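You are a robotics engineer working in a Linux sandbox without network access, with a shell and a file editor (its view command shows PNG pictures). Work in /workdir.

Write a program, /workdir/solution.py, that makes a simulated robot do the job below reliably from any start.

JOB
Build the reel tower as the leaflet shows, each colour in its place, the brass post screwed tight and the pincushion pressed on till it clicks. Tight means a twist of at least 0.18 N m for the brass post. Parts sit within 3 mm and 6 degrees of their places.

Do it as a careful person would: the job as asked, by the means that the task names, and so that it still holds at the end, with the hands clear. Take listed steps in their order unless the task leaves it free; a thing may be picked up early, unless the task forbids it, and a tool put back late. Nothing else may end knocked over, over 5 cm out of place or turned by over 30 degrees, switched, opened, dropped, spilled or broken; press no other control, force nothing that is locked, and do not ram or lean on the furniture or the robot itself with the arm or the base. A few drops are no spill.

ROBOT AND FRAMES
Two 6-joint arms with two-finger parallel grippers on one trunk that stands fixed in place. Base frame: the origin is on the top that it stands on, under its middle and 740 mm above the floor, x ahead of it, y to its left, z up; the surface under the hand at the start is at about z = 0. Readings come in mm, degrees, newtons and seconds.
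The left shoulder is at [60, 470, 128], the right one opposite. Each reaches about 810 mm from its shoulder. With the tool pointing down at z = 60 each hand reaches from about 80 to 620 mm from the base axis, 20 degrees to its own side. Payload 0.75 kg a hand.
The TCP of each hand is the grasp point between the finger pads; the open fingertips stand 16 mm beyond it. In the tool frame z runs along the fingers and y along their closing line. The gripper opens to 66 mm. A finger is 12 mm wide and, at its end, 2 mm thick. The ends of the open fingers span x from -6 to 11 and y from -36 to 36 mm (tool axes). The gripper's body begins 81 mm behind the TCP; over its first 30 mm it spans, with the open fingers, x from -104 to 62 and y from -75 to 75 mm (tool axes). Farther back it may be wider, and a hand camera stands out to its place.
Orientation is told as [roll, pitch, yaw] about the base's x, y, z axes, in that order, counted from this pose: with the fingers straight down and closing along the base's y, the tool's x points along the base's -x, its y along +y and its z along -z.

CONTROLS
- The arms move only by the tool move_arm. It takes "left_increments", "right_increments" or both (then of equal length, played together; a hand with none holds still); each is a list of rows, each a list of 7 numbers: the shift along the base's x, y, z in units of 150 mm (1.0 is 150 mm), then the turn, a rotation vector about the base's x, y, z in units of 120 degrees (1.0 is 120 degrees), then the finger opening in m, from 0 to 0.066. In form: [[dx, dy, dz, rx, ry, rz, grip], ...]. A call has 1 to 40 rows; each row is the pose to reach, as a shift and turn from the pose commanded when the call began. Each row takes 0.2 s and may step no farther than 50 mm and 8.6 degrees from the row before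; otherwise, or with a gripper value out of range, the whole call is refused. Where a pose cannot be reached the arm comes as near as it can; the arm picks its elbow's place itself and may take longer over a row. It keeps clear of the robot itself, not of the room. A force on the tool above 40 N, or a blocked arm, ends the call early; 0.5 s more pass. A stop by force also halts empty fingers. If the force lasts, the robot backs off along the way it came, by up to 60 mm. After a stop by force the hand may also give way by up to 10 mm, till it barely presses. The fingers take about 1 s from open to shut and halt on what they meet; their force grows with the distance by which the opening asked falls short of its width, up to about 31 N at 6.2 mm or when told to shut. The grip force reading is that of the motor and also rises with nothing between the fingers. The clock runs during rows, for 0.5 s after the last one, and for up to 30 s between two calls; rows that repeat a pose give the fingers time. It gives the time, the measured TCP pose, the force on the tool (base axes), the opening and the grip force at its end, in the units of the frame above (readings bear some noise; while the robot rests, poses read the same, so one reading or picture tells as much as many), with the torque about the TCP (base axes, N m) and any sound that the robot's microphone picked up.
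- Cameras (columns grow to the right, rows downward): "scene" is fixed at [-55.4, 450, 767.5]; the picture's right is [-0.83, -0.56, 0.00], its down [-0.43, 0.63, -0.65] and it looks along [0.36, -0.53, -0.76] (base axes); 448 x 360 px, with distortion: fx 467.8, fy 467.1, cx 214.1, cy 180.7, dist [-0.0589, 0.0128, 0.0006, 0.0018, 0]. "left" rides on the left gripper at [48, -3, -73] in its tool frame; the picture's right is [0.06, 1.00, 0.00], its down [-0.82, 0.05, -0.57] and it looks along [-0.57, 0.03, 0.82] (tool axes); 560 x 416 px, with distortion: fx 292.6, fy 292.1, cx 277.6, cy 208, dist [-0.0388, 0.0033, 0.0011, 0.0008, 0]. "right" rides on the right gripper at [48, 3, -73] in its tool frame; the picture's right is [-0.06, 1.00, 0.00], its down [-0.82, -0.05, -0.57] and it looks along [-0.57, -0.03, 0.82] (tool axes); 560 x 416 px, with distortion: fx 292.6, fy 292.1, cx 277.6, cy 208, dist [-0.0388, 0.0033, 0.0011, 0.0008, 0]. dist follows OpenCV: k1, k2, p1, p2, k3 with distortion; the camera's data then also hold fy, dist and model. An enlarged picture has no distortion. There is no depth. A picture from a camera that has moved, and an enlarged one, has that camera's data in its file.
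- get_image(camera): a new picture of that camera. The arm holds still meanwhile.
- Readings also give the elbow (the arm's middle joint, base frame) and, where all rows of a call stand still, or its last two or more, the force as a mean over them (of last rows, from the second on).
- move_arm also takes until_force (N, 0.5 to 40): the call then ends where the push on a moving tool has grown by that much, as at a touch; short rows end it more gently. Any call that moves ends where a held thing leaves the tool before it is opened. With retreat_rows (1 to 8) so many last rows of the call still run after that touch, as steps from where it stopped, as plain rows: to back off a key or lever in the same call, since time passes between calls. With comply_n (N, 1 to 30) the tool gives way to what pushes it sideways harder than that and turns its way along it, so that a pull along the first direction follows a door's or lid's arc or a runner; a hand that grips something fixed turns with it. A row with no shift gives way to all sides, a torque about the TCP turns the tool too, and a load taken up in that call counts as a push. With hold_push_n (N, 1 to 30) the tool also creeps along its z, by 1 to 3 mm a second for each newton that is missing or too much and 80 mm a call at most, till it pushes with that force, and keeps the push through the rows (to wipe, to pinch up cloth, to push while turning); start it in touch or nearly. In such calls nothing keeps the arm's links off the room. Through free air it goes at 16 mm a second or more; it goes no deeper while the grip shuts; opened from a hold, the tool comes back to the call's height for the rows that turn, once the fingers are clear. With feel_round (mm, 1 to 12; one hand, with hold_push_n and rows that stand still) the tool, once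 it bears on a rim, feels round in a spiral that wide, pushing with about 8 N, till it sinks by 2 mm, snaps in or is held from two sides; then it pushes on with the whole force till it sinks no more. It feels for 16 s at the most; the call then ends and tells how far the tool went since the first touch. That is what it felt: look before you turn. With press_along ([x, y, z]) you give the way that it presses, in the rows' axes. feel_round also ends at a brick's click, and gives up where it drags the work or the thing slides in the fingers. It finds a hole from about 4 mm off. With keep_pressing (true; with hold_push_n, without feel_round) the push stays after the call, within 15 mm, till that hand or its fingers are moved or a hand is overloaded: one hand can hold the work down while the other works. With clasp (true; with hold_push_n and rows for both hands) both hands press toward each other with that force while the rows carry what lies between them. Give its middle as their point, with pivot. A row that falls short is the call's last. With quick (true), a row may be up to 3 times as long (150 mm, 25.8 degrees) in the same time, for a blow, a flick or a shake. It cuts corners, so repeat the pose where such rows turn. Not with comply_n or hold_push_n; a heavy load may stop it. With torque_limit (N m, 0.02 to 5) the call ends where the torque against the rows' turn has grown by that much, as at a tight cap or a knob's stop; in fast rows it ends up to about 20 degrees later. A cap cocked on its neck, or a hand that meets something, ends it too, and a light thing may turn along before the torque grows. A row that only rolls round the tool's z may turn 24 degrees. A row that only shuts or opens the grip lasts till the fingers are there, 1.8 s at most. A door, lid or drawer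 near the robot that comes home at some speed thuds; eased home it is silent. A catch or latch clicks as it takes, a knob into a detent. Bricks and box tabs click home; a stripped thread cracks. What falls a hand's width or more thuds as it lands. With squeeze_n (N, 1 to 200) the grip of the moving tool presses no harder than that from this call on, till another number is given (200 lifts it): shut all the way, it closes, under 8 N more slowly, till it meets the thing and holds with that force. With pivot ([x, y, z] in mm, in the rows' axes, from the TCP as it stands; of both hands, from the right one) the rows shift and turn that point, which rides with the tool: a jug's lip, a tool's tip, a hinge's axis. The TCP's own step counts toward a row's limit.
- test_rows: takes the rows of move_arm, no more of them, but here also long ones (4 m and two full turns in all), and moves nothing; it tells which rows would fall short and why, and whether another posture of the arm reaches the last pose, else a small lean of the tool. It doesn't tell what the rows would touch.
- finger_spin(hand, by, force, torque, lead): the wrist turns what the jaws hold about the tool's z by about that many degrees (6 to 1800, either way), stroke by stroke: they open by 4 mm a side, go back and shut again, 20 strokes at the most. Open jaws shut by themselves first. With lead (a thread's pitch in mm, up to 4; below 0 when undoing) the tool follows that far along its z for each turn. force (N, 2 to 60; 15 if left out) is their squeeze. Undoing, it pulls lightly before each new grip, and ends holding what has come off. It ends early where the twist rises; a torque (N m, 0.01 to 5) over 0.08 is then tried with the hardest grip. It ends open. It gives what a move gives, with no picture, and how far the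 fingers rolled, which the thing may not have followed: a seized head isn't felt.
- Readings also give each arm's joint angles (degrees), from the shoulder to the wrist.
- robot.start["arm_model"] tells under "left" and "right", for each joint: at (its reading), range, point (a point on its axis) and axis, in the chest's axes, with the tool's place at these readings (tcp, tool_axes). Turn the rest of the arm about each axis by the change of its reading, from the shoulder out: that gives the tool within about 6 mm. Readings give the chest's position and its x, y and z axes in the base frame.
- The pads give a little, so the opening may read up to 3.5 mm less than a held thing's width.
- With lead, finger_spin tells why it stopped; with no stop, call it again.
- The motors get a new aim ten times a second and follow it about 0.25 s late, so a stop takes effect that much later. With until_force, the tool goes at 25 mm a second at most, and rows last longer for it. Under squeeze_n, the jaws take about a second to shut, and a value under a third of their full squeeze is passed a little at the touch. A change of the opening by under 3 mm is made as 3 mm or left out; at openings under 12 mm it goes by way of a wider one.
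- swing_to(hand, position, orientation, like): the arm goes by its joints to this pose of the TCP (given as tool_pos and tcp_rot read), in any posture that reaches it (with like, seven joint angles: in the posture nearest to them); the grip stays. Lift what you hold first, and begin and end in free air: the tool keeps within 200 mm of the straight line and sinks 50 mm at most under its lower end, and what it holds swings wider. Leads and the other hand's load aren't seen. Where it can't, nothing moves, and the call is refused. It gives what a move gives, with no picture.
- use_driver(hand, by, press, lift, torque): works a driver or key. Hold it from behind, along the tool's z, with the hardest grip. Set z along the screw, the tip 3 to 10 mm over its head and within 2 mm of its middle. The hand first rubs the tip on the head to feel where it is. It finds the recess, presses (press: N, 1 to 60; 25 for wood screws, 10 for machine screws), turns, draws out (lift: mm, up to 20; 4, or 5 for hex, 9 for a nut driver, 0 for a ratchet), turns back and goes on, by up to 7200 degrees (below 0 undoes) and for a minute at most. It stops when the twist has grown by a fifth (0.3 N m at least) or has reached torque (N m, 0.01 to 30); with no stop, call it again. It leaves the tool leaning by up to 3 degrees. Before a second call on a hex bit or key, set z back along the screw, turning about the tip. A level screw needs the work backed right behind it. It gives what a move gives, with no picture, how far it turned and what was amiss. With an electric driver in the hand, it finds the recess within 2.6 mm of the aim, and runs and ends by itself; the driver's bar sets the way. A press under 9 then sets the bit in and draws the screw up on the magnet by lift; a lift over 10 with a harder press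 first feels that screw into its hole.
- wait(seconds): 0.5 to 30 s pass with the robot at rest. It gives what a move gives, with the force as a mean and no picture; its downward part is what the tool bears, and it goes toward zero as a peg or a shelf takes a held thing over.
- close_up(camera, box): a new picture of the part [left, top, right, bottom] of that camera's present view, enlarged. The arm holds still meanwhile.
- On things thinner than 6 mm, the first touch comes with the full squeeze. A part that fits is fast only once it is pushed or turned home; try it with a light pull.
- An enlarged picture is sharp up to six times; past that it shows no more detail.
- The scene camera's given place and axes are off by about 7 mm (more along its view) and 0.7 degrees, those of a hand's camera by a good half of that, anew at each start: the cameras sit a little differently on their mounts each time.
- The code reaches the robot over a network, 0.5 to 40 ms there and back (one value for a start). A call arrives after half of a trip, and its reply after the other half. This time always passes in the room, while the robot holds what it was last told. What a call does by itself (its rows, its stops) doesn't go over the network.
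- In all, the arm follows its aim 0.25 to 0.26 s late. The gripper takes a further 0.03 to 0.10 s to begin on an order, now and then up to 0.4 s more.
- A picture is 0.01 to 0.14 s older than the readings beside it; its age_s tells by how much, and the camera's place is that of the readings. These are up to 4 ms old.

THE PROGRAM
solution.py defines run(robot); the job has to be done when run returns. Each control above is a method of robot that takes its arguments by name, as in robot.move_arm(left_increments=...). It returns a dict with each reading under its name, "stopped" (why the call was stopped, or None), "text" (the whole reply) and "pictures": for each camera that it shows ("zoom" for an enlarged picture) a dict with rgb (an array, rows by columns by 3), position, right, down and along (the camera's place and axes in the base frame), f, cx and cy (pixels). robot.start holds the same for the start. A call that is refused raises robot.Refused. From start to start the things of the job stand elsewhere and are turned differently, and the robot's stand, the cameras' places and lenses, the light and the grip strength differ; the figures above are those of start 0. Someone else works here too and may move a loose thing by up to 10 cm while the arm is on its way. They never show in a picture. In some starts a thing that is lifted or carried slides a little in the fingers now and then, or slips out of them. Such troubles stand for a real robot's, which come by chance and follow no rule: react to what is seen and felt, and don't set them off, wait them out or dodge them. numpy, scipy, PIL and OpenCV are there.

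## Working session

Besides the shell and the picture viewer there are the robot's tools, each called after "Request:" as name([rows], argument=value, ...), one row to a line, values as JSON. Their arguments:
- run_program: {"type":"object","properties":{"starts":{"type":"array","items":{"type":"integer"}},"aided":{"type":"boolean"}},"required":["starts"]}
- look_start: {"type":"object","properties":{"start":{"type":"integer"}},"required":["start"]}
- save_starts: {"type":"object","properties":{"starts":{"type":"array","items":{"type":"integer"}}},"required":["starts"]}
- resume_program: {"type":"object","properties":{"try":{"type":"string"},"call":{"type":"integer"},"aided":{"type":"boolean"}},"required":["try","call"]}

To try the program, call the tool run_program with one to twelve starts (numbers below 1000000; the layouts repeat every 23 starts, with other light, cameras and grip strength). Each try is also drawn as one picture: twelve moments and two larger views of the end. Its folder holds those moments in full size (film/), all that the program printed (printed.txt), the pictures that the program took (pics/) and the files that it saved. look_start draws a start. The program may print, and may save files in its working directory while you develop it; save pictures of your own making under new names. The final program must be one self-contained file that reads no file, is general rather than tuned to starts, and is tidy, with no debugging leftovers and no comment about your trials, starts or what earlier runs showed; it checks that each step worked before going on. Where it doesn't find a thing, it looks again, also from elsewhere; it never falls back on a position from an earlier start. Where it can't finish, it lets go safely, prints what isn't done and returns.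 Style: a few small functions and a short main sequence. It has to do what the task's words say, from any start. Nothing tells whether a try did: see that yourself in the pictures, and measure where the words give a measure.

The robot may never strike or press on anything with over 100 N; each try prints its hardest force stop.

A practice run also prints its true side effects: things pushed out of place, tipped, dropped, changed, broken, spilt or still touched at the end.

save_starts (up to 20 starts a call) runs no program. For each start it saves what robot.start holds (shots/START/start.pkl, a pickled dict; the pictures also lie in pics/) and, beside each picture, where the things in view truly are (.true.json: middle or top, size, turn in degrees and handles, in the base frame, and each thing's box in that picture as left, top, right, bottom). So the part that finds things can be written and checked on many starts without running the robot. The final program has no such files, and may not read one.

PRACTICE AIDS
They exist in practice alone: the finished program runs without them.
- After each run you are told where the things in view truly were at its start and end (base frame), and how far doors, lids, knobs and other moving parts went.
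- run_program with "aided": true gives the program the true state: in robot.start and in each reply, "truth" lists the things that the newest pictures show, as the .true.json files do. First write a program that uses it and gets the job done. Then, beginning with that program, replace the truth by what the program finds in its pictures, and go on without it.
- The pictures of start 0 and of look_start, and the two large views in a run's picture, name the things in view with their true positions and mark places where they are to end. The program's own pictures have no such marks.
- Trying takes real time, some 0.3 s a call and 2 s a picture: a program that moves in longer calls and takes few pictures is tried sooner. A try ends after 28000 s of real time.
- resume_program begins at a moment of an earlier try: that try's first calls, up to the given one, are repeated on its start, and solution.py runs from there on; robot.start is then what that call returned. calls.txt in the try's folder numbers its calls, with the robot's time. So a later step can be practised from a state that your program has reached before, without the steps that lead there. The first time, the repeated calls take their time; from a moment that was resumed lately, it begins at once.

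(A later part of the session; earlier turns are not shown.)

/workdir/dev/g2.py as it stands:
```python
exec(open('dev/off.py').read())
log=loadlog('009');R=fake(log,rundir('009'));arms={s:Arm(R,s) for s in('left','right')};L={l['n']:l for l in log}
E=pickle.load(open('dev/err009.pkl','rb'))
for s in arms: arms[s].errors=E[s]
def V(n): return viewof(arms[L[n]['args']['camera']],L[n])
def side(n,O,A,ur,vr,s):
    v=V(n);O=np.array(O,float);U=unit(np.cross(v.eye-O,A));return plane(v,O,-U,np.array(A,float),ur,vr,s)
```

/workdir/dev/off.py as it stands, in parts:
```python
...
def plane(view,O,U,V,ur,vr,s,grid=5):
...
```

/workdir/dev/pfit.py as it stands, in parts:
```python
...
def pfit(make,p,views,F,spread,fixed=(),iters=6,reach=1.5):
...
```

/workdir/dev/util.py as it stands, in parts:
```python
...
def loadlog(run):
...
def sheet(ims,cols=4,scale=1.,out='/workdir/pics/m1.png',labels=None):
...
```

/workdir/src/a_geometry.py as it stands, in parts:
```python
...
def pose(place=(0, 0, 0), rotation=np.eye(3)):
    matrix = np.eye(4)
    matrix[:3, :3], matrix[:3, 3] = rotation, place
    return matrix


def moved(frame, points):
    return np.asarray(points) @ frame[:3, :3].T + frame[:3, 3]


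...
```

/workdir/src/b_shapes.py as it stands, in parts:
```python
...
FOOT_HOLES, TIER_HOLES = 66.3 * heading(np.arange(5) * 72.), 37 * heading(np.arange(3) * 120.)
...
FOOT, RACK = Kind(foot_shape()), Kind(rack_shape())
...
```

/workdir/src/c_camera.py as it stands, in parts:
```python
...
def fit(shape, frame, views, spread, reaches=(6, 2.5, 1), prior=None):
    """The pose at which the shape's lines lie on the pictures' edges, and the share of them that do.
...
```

```bash
cd /workdir && python3 -c "
import sys;sys.path.insert(0,'dev');from util import *
np.set_printoptions(precision=2,suppress=True,linewidth=200)
log=loadlog('008')
for l in log:
    if 'q' in l and l['q'][0]=='right' and l['n']<68:
        s,q0,q,qr=l['q'];r=l['res']
        print(l['n'],(q-q0)[0].round(2),qr-q,np.array(r['right_tool_pos']),r.get('right_mean force',''))
"
```

```text
4 52.73 [-0.06  0.4   0.55  0.27  0.41  0.01] [ 334.5 -127.9  223.8] 
5 3.0 [ 0.09  0.14  0.02 -0.27 -0.03 -0.19] [ 300.3 -120.   188.9] 
6 0.0 [ 0.11  0.24 -0.03 -0.19  0.1  -0.08] [ 299.9 -119.9  188.4] [0.21, -0.14, 1.46]
7 0.0 [ 0.1   0.23  0.02 -0.19  0.06 -0.09] [ 299.9 -120.   188.2] [-0.08, -0.13, 0.98]
8 0.0 [ 0.1   0.2   0.1  -0.19  0.01 -0.09] [ 299.8 -120.1  188. ] [0.24, -0.55, 1.19]
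9 0.0 [ 0.08  0.27  0.04 -0.14  0.09 -0.11] [ 299.8 -120.1  187.8] [-0.26, -0.62, 1.5]
10 0.0 [ 0.13  0.27  0.06 -0.23  0.11 -0.06] [ 299.7 -120.2  187.7] [-0.5, -0.55, 0.77]
11 0.0 [ 0.12  0.18  0.22 -0.23  0.04 -0.07] [ 299.5 -120.6  187.5] [-0.38, -0.73, 0.78]
12 0.04 [ 0.06  0.18  0.15 -0.23  0.09 -0.13] [ 299.4 -120.7  187.4] 
13 0.04 [ 0.02  0.14  0.14 -0.27  0.01 -0.17] [ 299.4 -120.7  187.2] 
14 0.04 [ 0.01  0.13  0.5  -0.18 -0.19  0.01] [ 298.3 -121.1  184.9] 
15 0.04 [-0.01  0.12  0.44 -0.08 -0.19 -0.02] [ 297.8 -120.8  184.8] 
16 0.04 [-0.1   0.06  0.53 -0.08 -0.25 -0.11] [ 297.7 -121.3  184.3] 
17 0.04 [-0.    0.07  0.41 -0.12 -0.26 -0.01] [ 297.  -120.5  184.3] 
18 0.04 [-0.08  0.2   0.52 -0.17 -0.17 -0.1 ] [ 296.8 -121.4  182.3] 
19 0.04 [-0.08  0.23  0.4  -0.16 -0.12 -0.09] [ 296.4 -121.1  182.2] 
20 0.04 [-0.06  0.21  0.35 -0.29 -0.12 -0.08] [ 296.3 -121.1  182.1] 
21 0.04 [-0.03  0.12  0.42 -0.33 -0.22 -0.04] [ 295.7 -121.   181.9] 
22 0.04 [-0.07  0.27  0.35 -0.06 -0.02 -0.01] [ 294.5 -120.9  180.7] 
23 0.04 [-0.13  0.29  0.24 -0.05  0.04 -0.07] [ 294.5 -120.9  180.6] 
24 0.04 [-0.17  0.25  0.22 -0.09 -0.02 -0.11] [ 294.5 -120.9  180.5] 
25 0.04 [-0.21  0.11  0.58 -0.13 -0.35 -0.15] [ 294.1 -121.4  179.2] 
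26 0.04 [-0.22  0.16  0.46 -0.22 -0.26 -0.15] [ 294.  -121.4  179. ] 
27 0.04 [-0.2   0.36  0.39 -0.21 -0.2  -0.14] [ 293.5 -121.1  177.4] 
28 0.04 [-0.19  0.37  0.42 -0.3  -0.24 -0.13] [ 293.2 -121.2  176.6] 
29 0.04 [-0.17  0.32  0.42 -0.33 -0.3  -0.12] [ 292.8 -121.   176.5] 
30 0.04 [-0.18  0.33  0.47 -0.28 -0.31 -0.14] [ 292.1 -121.1  175.7] 
31 0.04 [-0.19  0.32  0.45 -0.14 -0.26 -0.06] [ 291.2 -120.9  175.4] 
32 0.04 [-0.19  0.27  0.45 -0.17 -0.33  0.04] [ 290.9 -120.8  175.3] 
33 0.04 [-0.11  0.21  0.61 -0.26 -0.42  0.03] [ 289.9 -120.9  174.4] 
34 0.04 [-0.17  0.18  0.75 -0.25 -0.56  0.06] [ 289.7 -121.2  173.4] 
35 0.04 [-0.22  0.22  0.65 -0.02 -0.52 -0.01] [ 289.  -120.7  173.2] 
36 0.0 [-0.21  0.22  0.77 -0.03 -0.42 -0.2 ] [ 288.5 -121.4  172.6] [0.36, 0.44, 0.96]
37 -3.96 [0.06 1.42 1.18 0.1  0.46 0.03] [ 333.8 -128.2  212.5] 
38 3.0 [-0.27  0.3  -0.17 -0.32  0.36 -0.25] [ 302.4 -122.   188.7] 
39 -3.0 [-0.14  1.99 -0.26  0.27  1.15 -0.23] [ 336.6 -126.1  215.9] 
40 3.0 [-0.53  0.62 -0.12 -0.18 -0.42 -0.52] [ 305.2 -120.5  186. ] 
41 -3.0 [-0.29  1.92  0.32  0.33  0.72 -0.36] [ 337.  -127.2  213.3] 
42 3.0 [-0.17  0.19 -0.05 -0.09 -0.09 -0.56] [ 301.7 -120.3  188.9] 
43 -3.0 [-0.07  1.39  1.04  0.23  0.46  0.17] [ 334.5 -128.2  213.4] 
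44 3.0 [-0.27  0.12  0.08 -0.09 -0.16 -0.46] [ 302.1 -121.   188.7] 
45 -3.0 [-0.18  1.56  1.02  0.24  0.31  0.08] [ 335.6 -128.   212.3] 
46 3.0 [ 0.01  0.27 -0.08 -0.45  0.02  0.04] [ 301.5 -120.4  188.4] 
47 -3.0 [0.16 1.79 0.63 0.14 0.73 0.02] [ 334.  -126.4  212.6] 
48 3.0 [-0.36  0.26 -0.25 -0.36  0.16 -0.24] [ 303.6 -121.7  189.4] 
49 -3.0 [ 0.14  1.88  0.61 -0.02  0.62  0.32] [ 334.9 -126.4  212.1] 
50 3.0 [-0.19  0.14  0.07 -0.36 -0.04 -0.27] [ 302.2 -121.5  188.6] 
51 -3.0 [-0.15  1.66  0.66  0.17  0.81 -0.3 ] [ 335.4 -128.3  213.4] 
52 3.0 [-0.23  0.01  0.16 -0.41 -0.09 -0.2 ] [ 302.4 -122.   189.1] 
53 0.5 [-0.31 -0.13  0.27 -0.25 -0.2  -0.33] [ 296.1 -121.7  183.3] 
54 0.5 [-0.26  0.08  0.23 -0.39 -0.27 -0.33] [ 290.2 -121.   175.8] 
55 0.5 [-0.2   0.22 -0.05 -0.22  0.06 -0.23] [ 283.  -120.2  170.3] 
56 0.5 [-0.24  0.04  0.47 -0.26 -0.32 -0.36] [ 276.5 -121.3  163.1] 
57 0.5 [-0.31  0.23  0.17 -0.31 -0.34 -0.4 ] [ 271.4 -120.6  157.5] 
58 0.5 [-0.48  0.07  0.15 -0.27 -0.13 -0.57] [ 265.5 -122.1  153.3] 
59 0.5 [-0.28 -0.    0.38 -0.16 -0.27 -0.5 ] [ 257.2 -122.1  147.3] 
60 0.5 [-0.02  0.23 -0.1  -0.38  0.08 -0.27] [ 250.3 -121.4  142.8] 
61 0.5 [-0.3  -0.12  0.34 -0.31 -0.44 -0.59] [ 245.2 -123.2  137.7] 
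62 0.5 [-0.38  0.33  0.08 -0.23 -0.09 -0.21] [ 239.  -124.2  131.1] 
63 0.5 [-0.18  0.14  0.03 -0.46 -0.27 -0.17] [ 232.5 -124.3  127.6] 
64 0.5 [-0.38  0.13  0.11 -0.31 -0.35 -0.58] [ 226.7 -125.9  122.6] 
65 0.5 [-0.12  0.18  0.04 -0.52 -0.27 -0.29] [ 219.4 -126.8  118. ] 
66 0.5 [-0.48  0.18  0.14 -0.32 -0.26 -0.63] [ 214.3 -129.3  113.3] 
67 -16.6 [ 0.14  0.45  0.92 -0.36 -0.14 -0.31] [ 328.6 -121.6  182.1] 
```

```bash
cd /workdir && cat > dev/g3.py <<'EOF'
exec(open('dev/pfit.py').read())
v=V(120);F,s=fit(FOOT.shape,pose([300,-120,33]),[v],[3,3,3,1,1,1],(6,2.5,1));print(F[:3,3],s)
ims=[plane(V(121),moved(F,FOOT_HOLES[3]),X,Y,(-6,6),(-6,6),40,1)]
v=V(116);F,s=fit(FOOT.shape,pose([300,-120,33]),[v],[3,3,3,1,1,1],(6,2.5,1));print(F[:3,3],s)
ims+=[plane(V(117),F[:3,3],X,Y,(-12,12),(-12,12),20,1)]
log=loadlog('011');L={l['n']:l for l in log}
print([(l['n'],l['name']) for l in log if 'file' in l][:24])
ims+=[L[n]['file'] for n in (48,56,32,78)]
sheet(ims,3)
EOF
python3 dev/g3.py
```

```text
[ 298.97 -120.11   33.42] 0.9336734693877551
[ 300.11 -120.26   33.29] 0.9018867924528302
[(7, 'close_up'), (13, 'close_up'), (18, 'close_up'), (20, 'close_up'), (26, 'close_up'), (30, 'close_up'), (38, 'get_image'), (39, 'close_up'), (47, 'get_image'), (48, 'close_up'), (55, 'get_image'), (56, 'close_up'), (59, 'get_image'), (62, 'close_up'), (68, 'get_image'), (69, 'close_up'), (77, 'get_image'), (78, 'close_up'), (80, 'get_image'), (81, 'close_up'), (85, 'get_image'), (88, 'close_up'), (95, 'get_image'), (96, 'close_up')]Traceback (most recent call last):
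  File "/workdir/dev/g3.py", line 8, in <module>
    ims+=[L[n]['file'] for n in (48,56,32,78)]
          ~~~~^^^^^^^^
KeyError: 'file'
```

View /workdir/pics/m1.png

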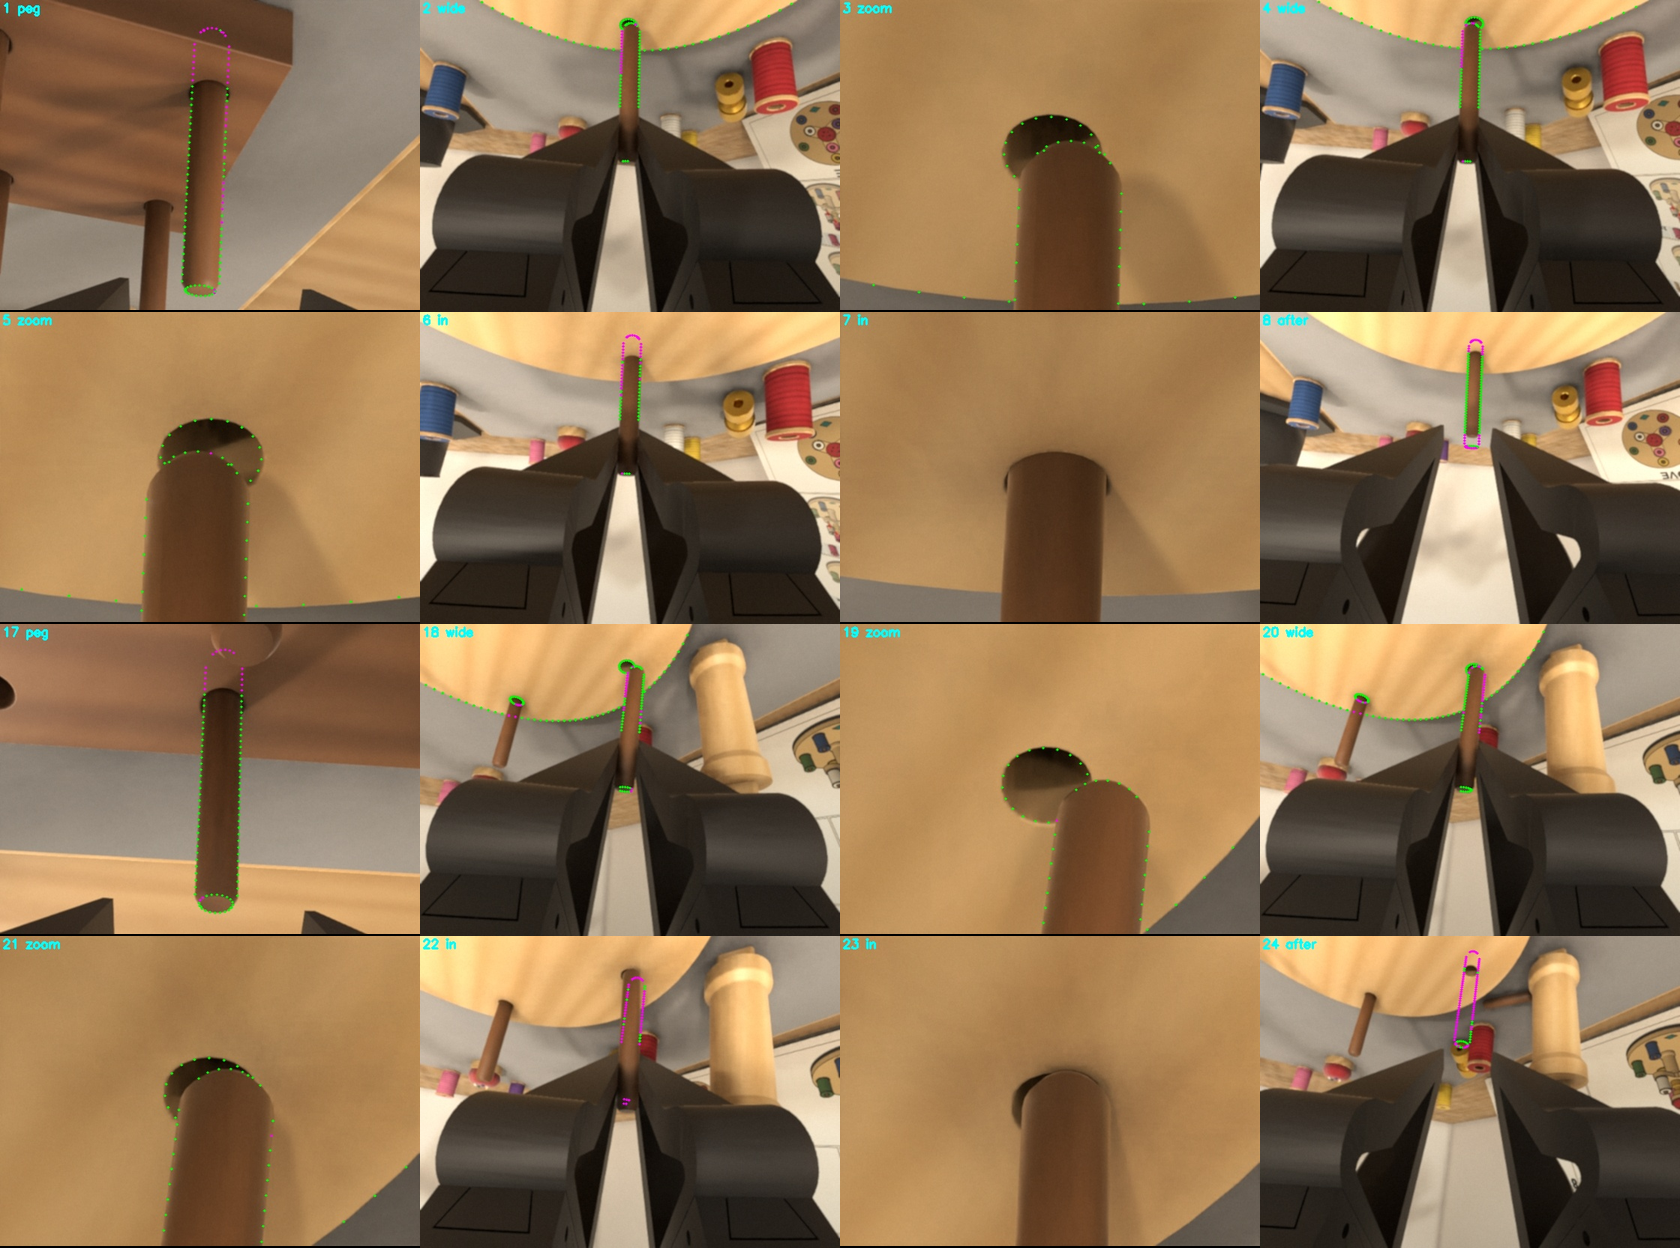

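```bash
cd /workdir && sed -i 's/(48,56,32,78)/(56,)/; /^print(\[/d' dev/g3.py && python3 dev/g3.py
```

```text
[ 298.97 -120.11   33.42] 0.9336734693877551
[ 300.11 -120.26   33.29] 0.9018867924528302
```

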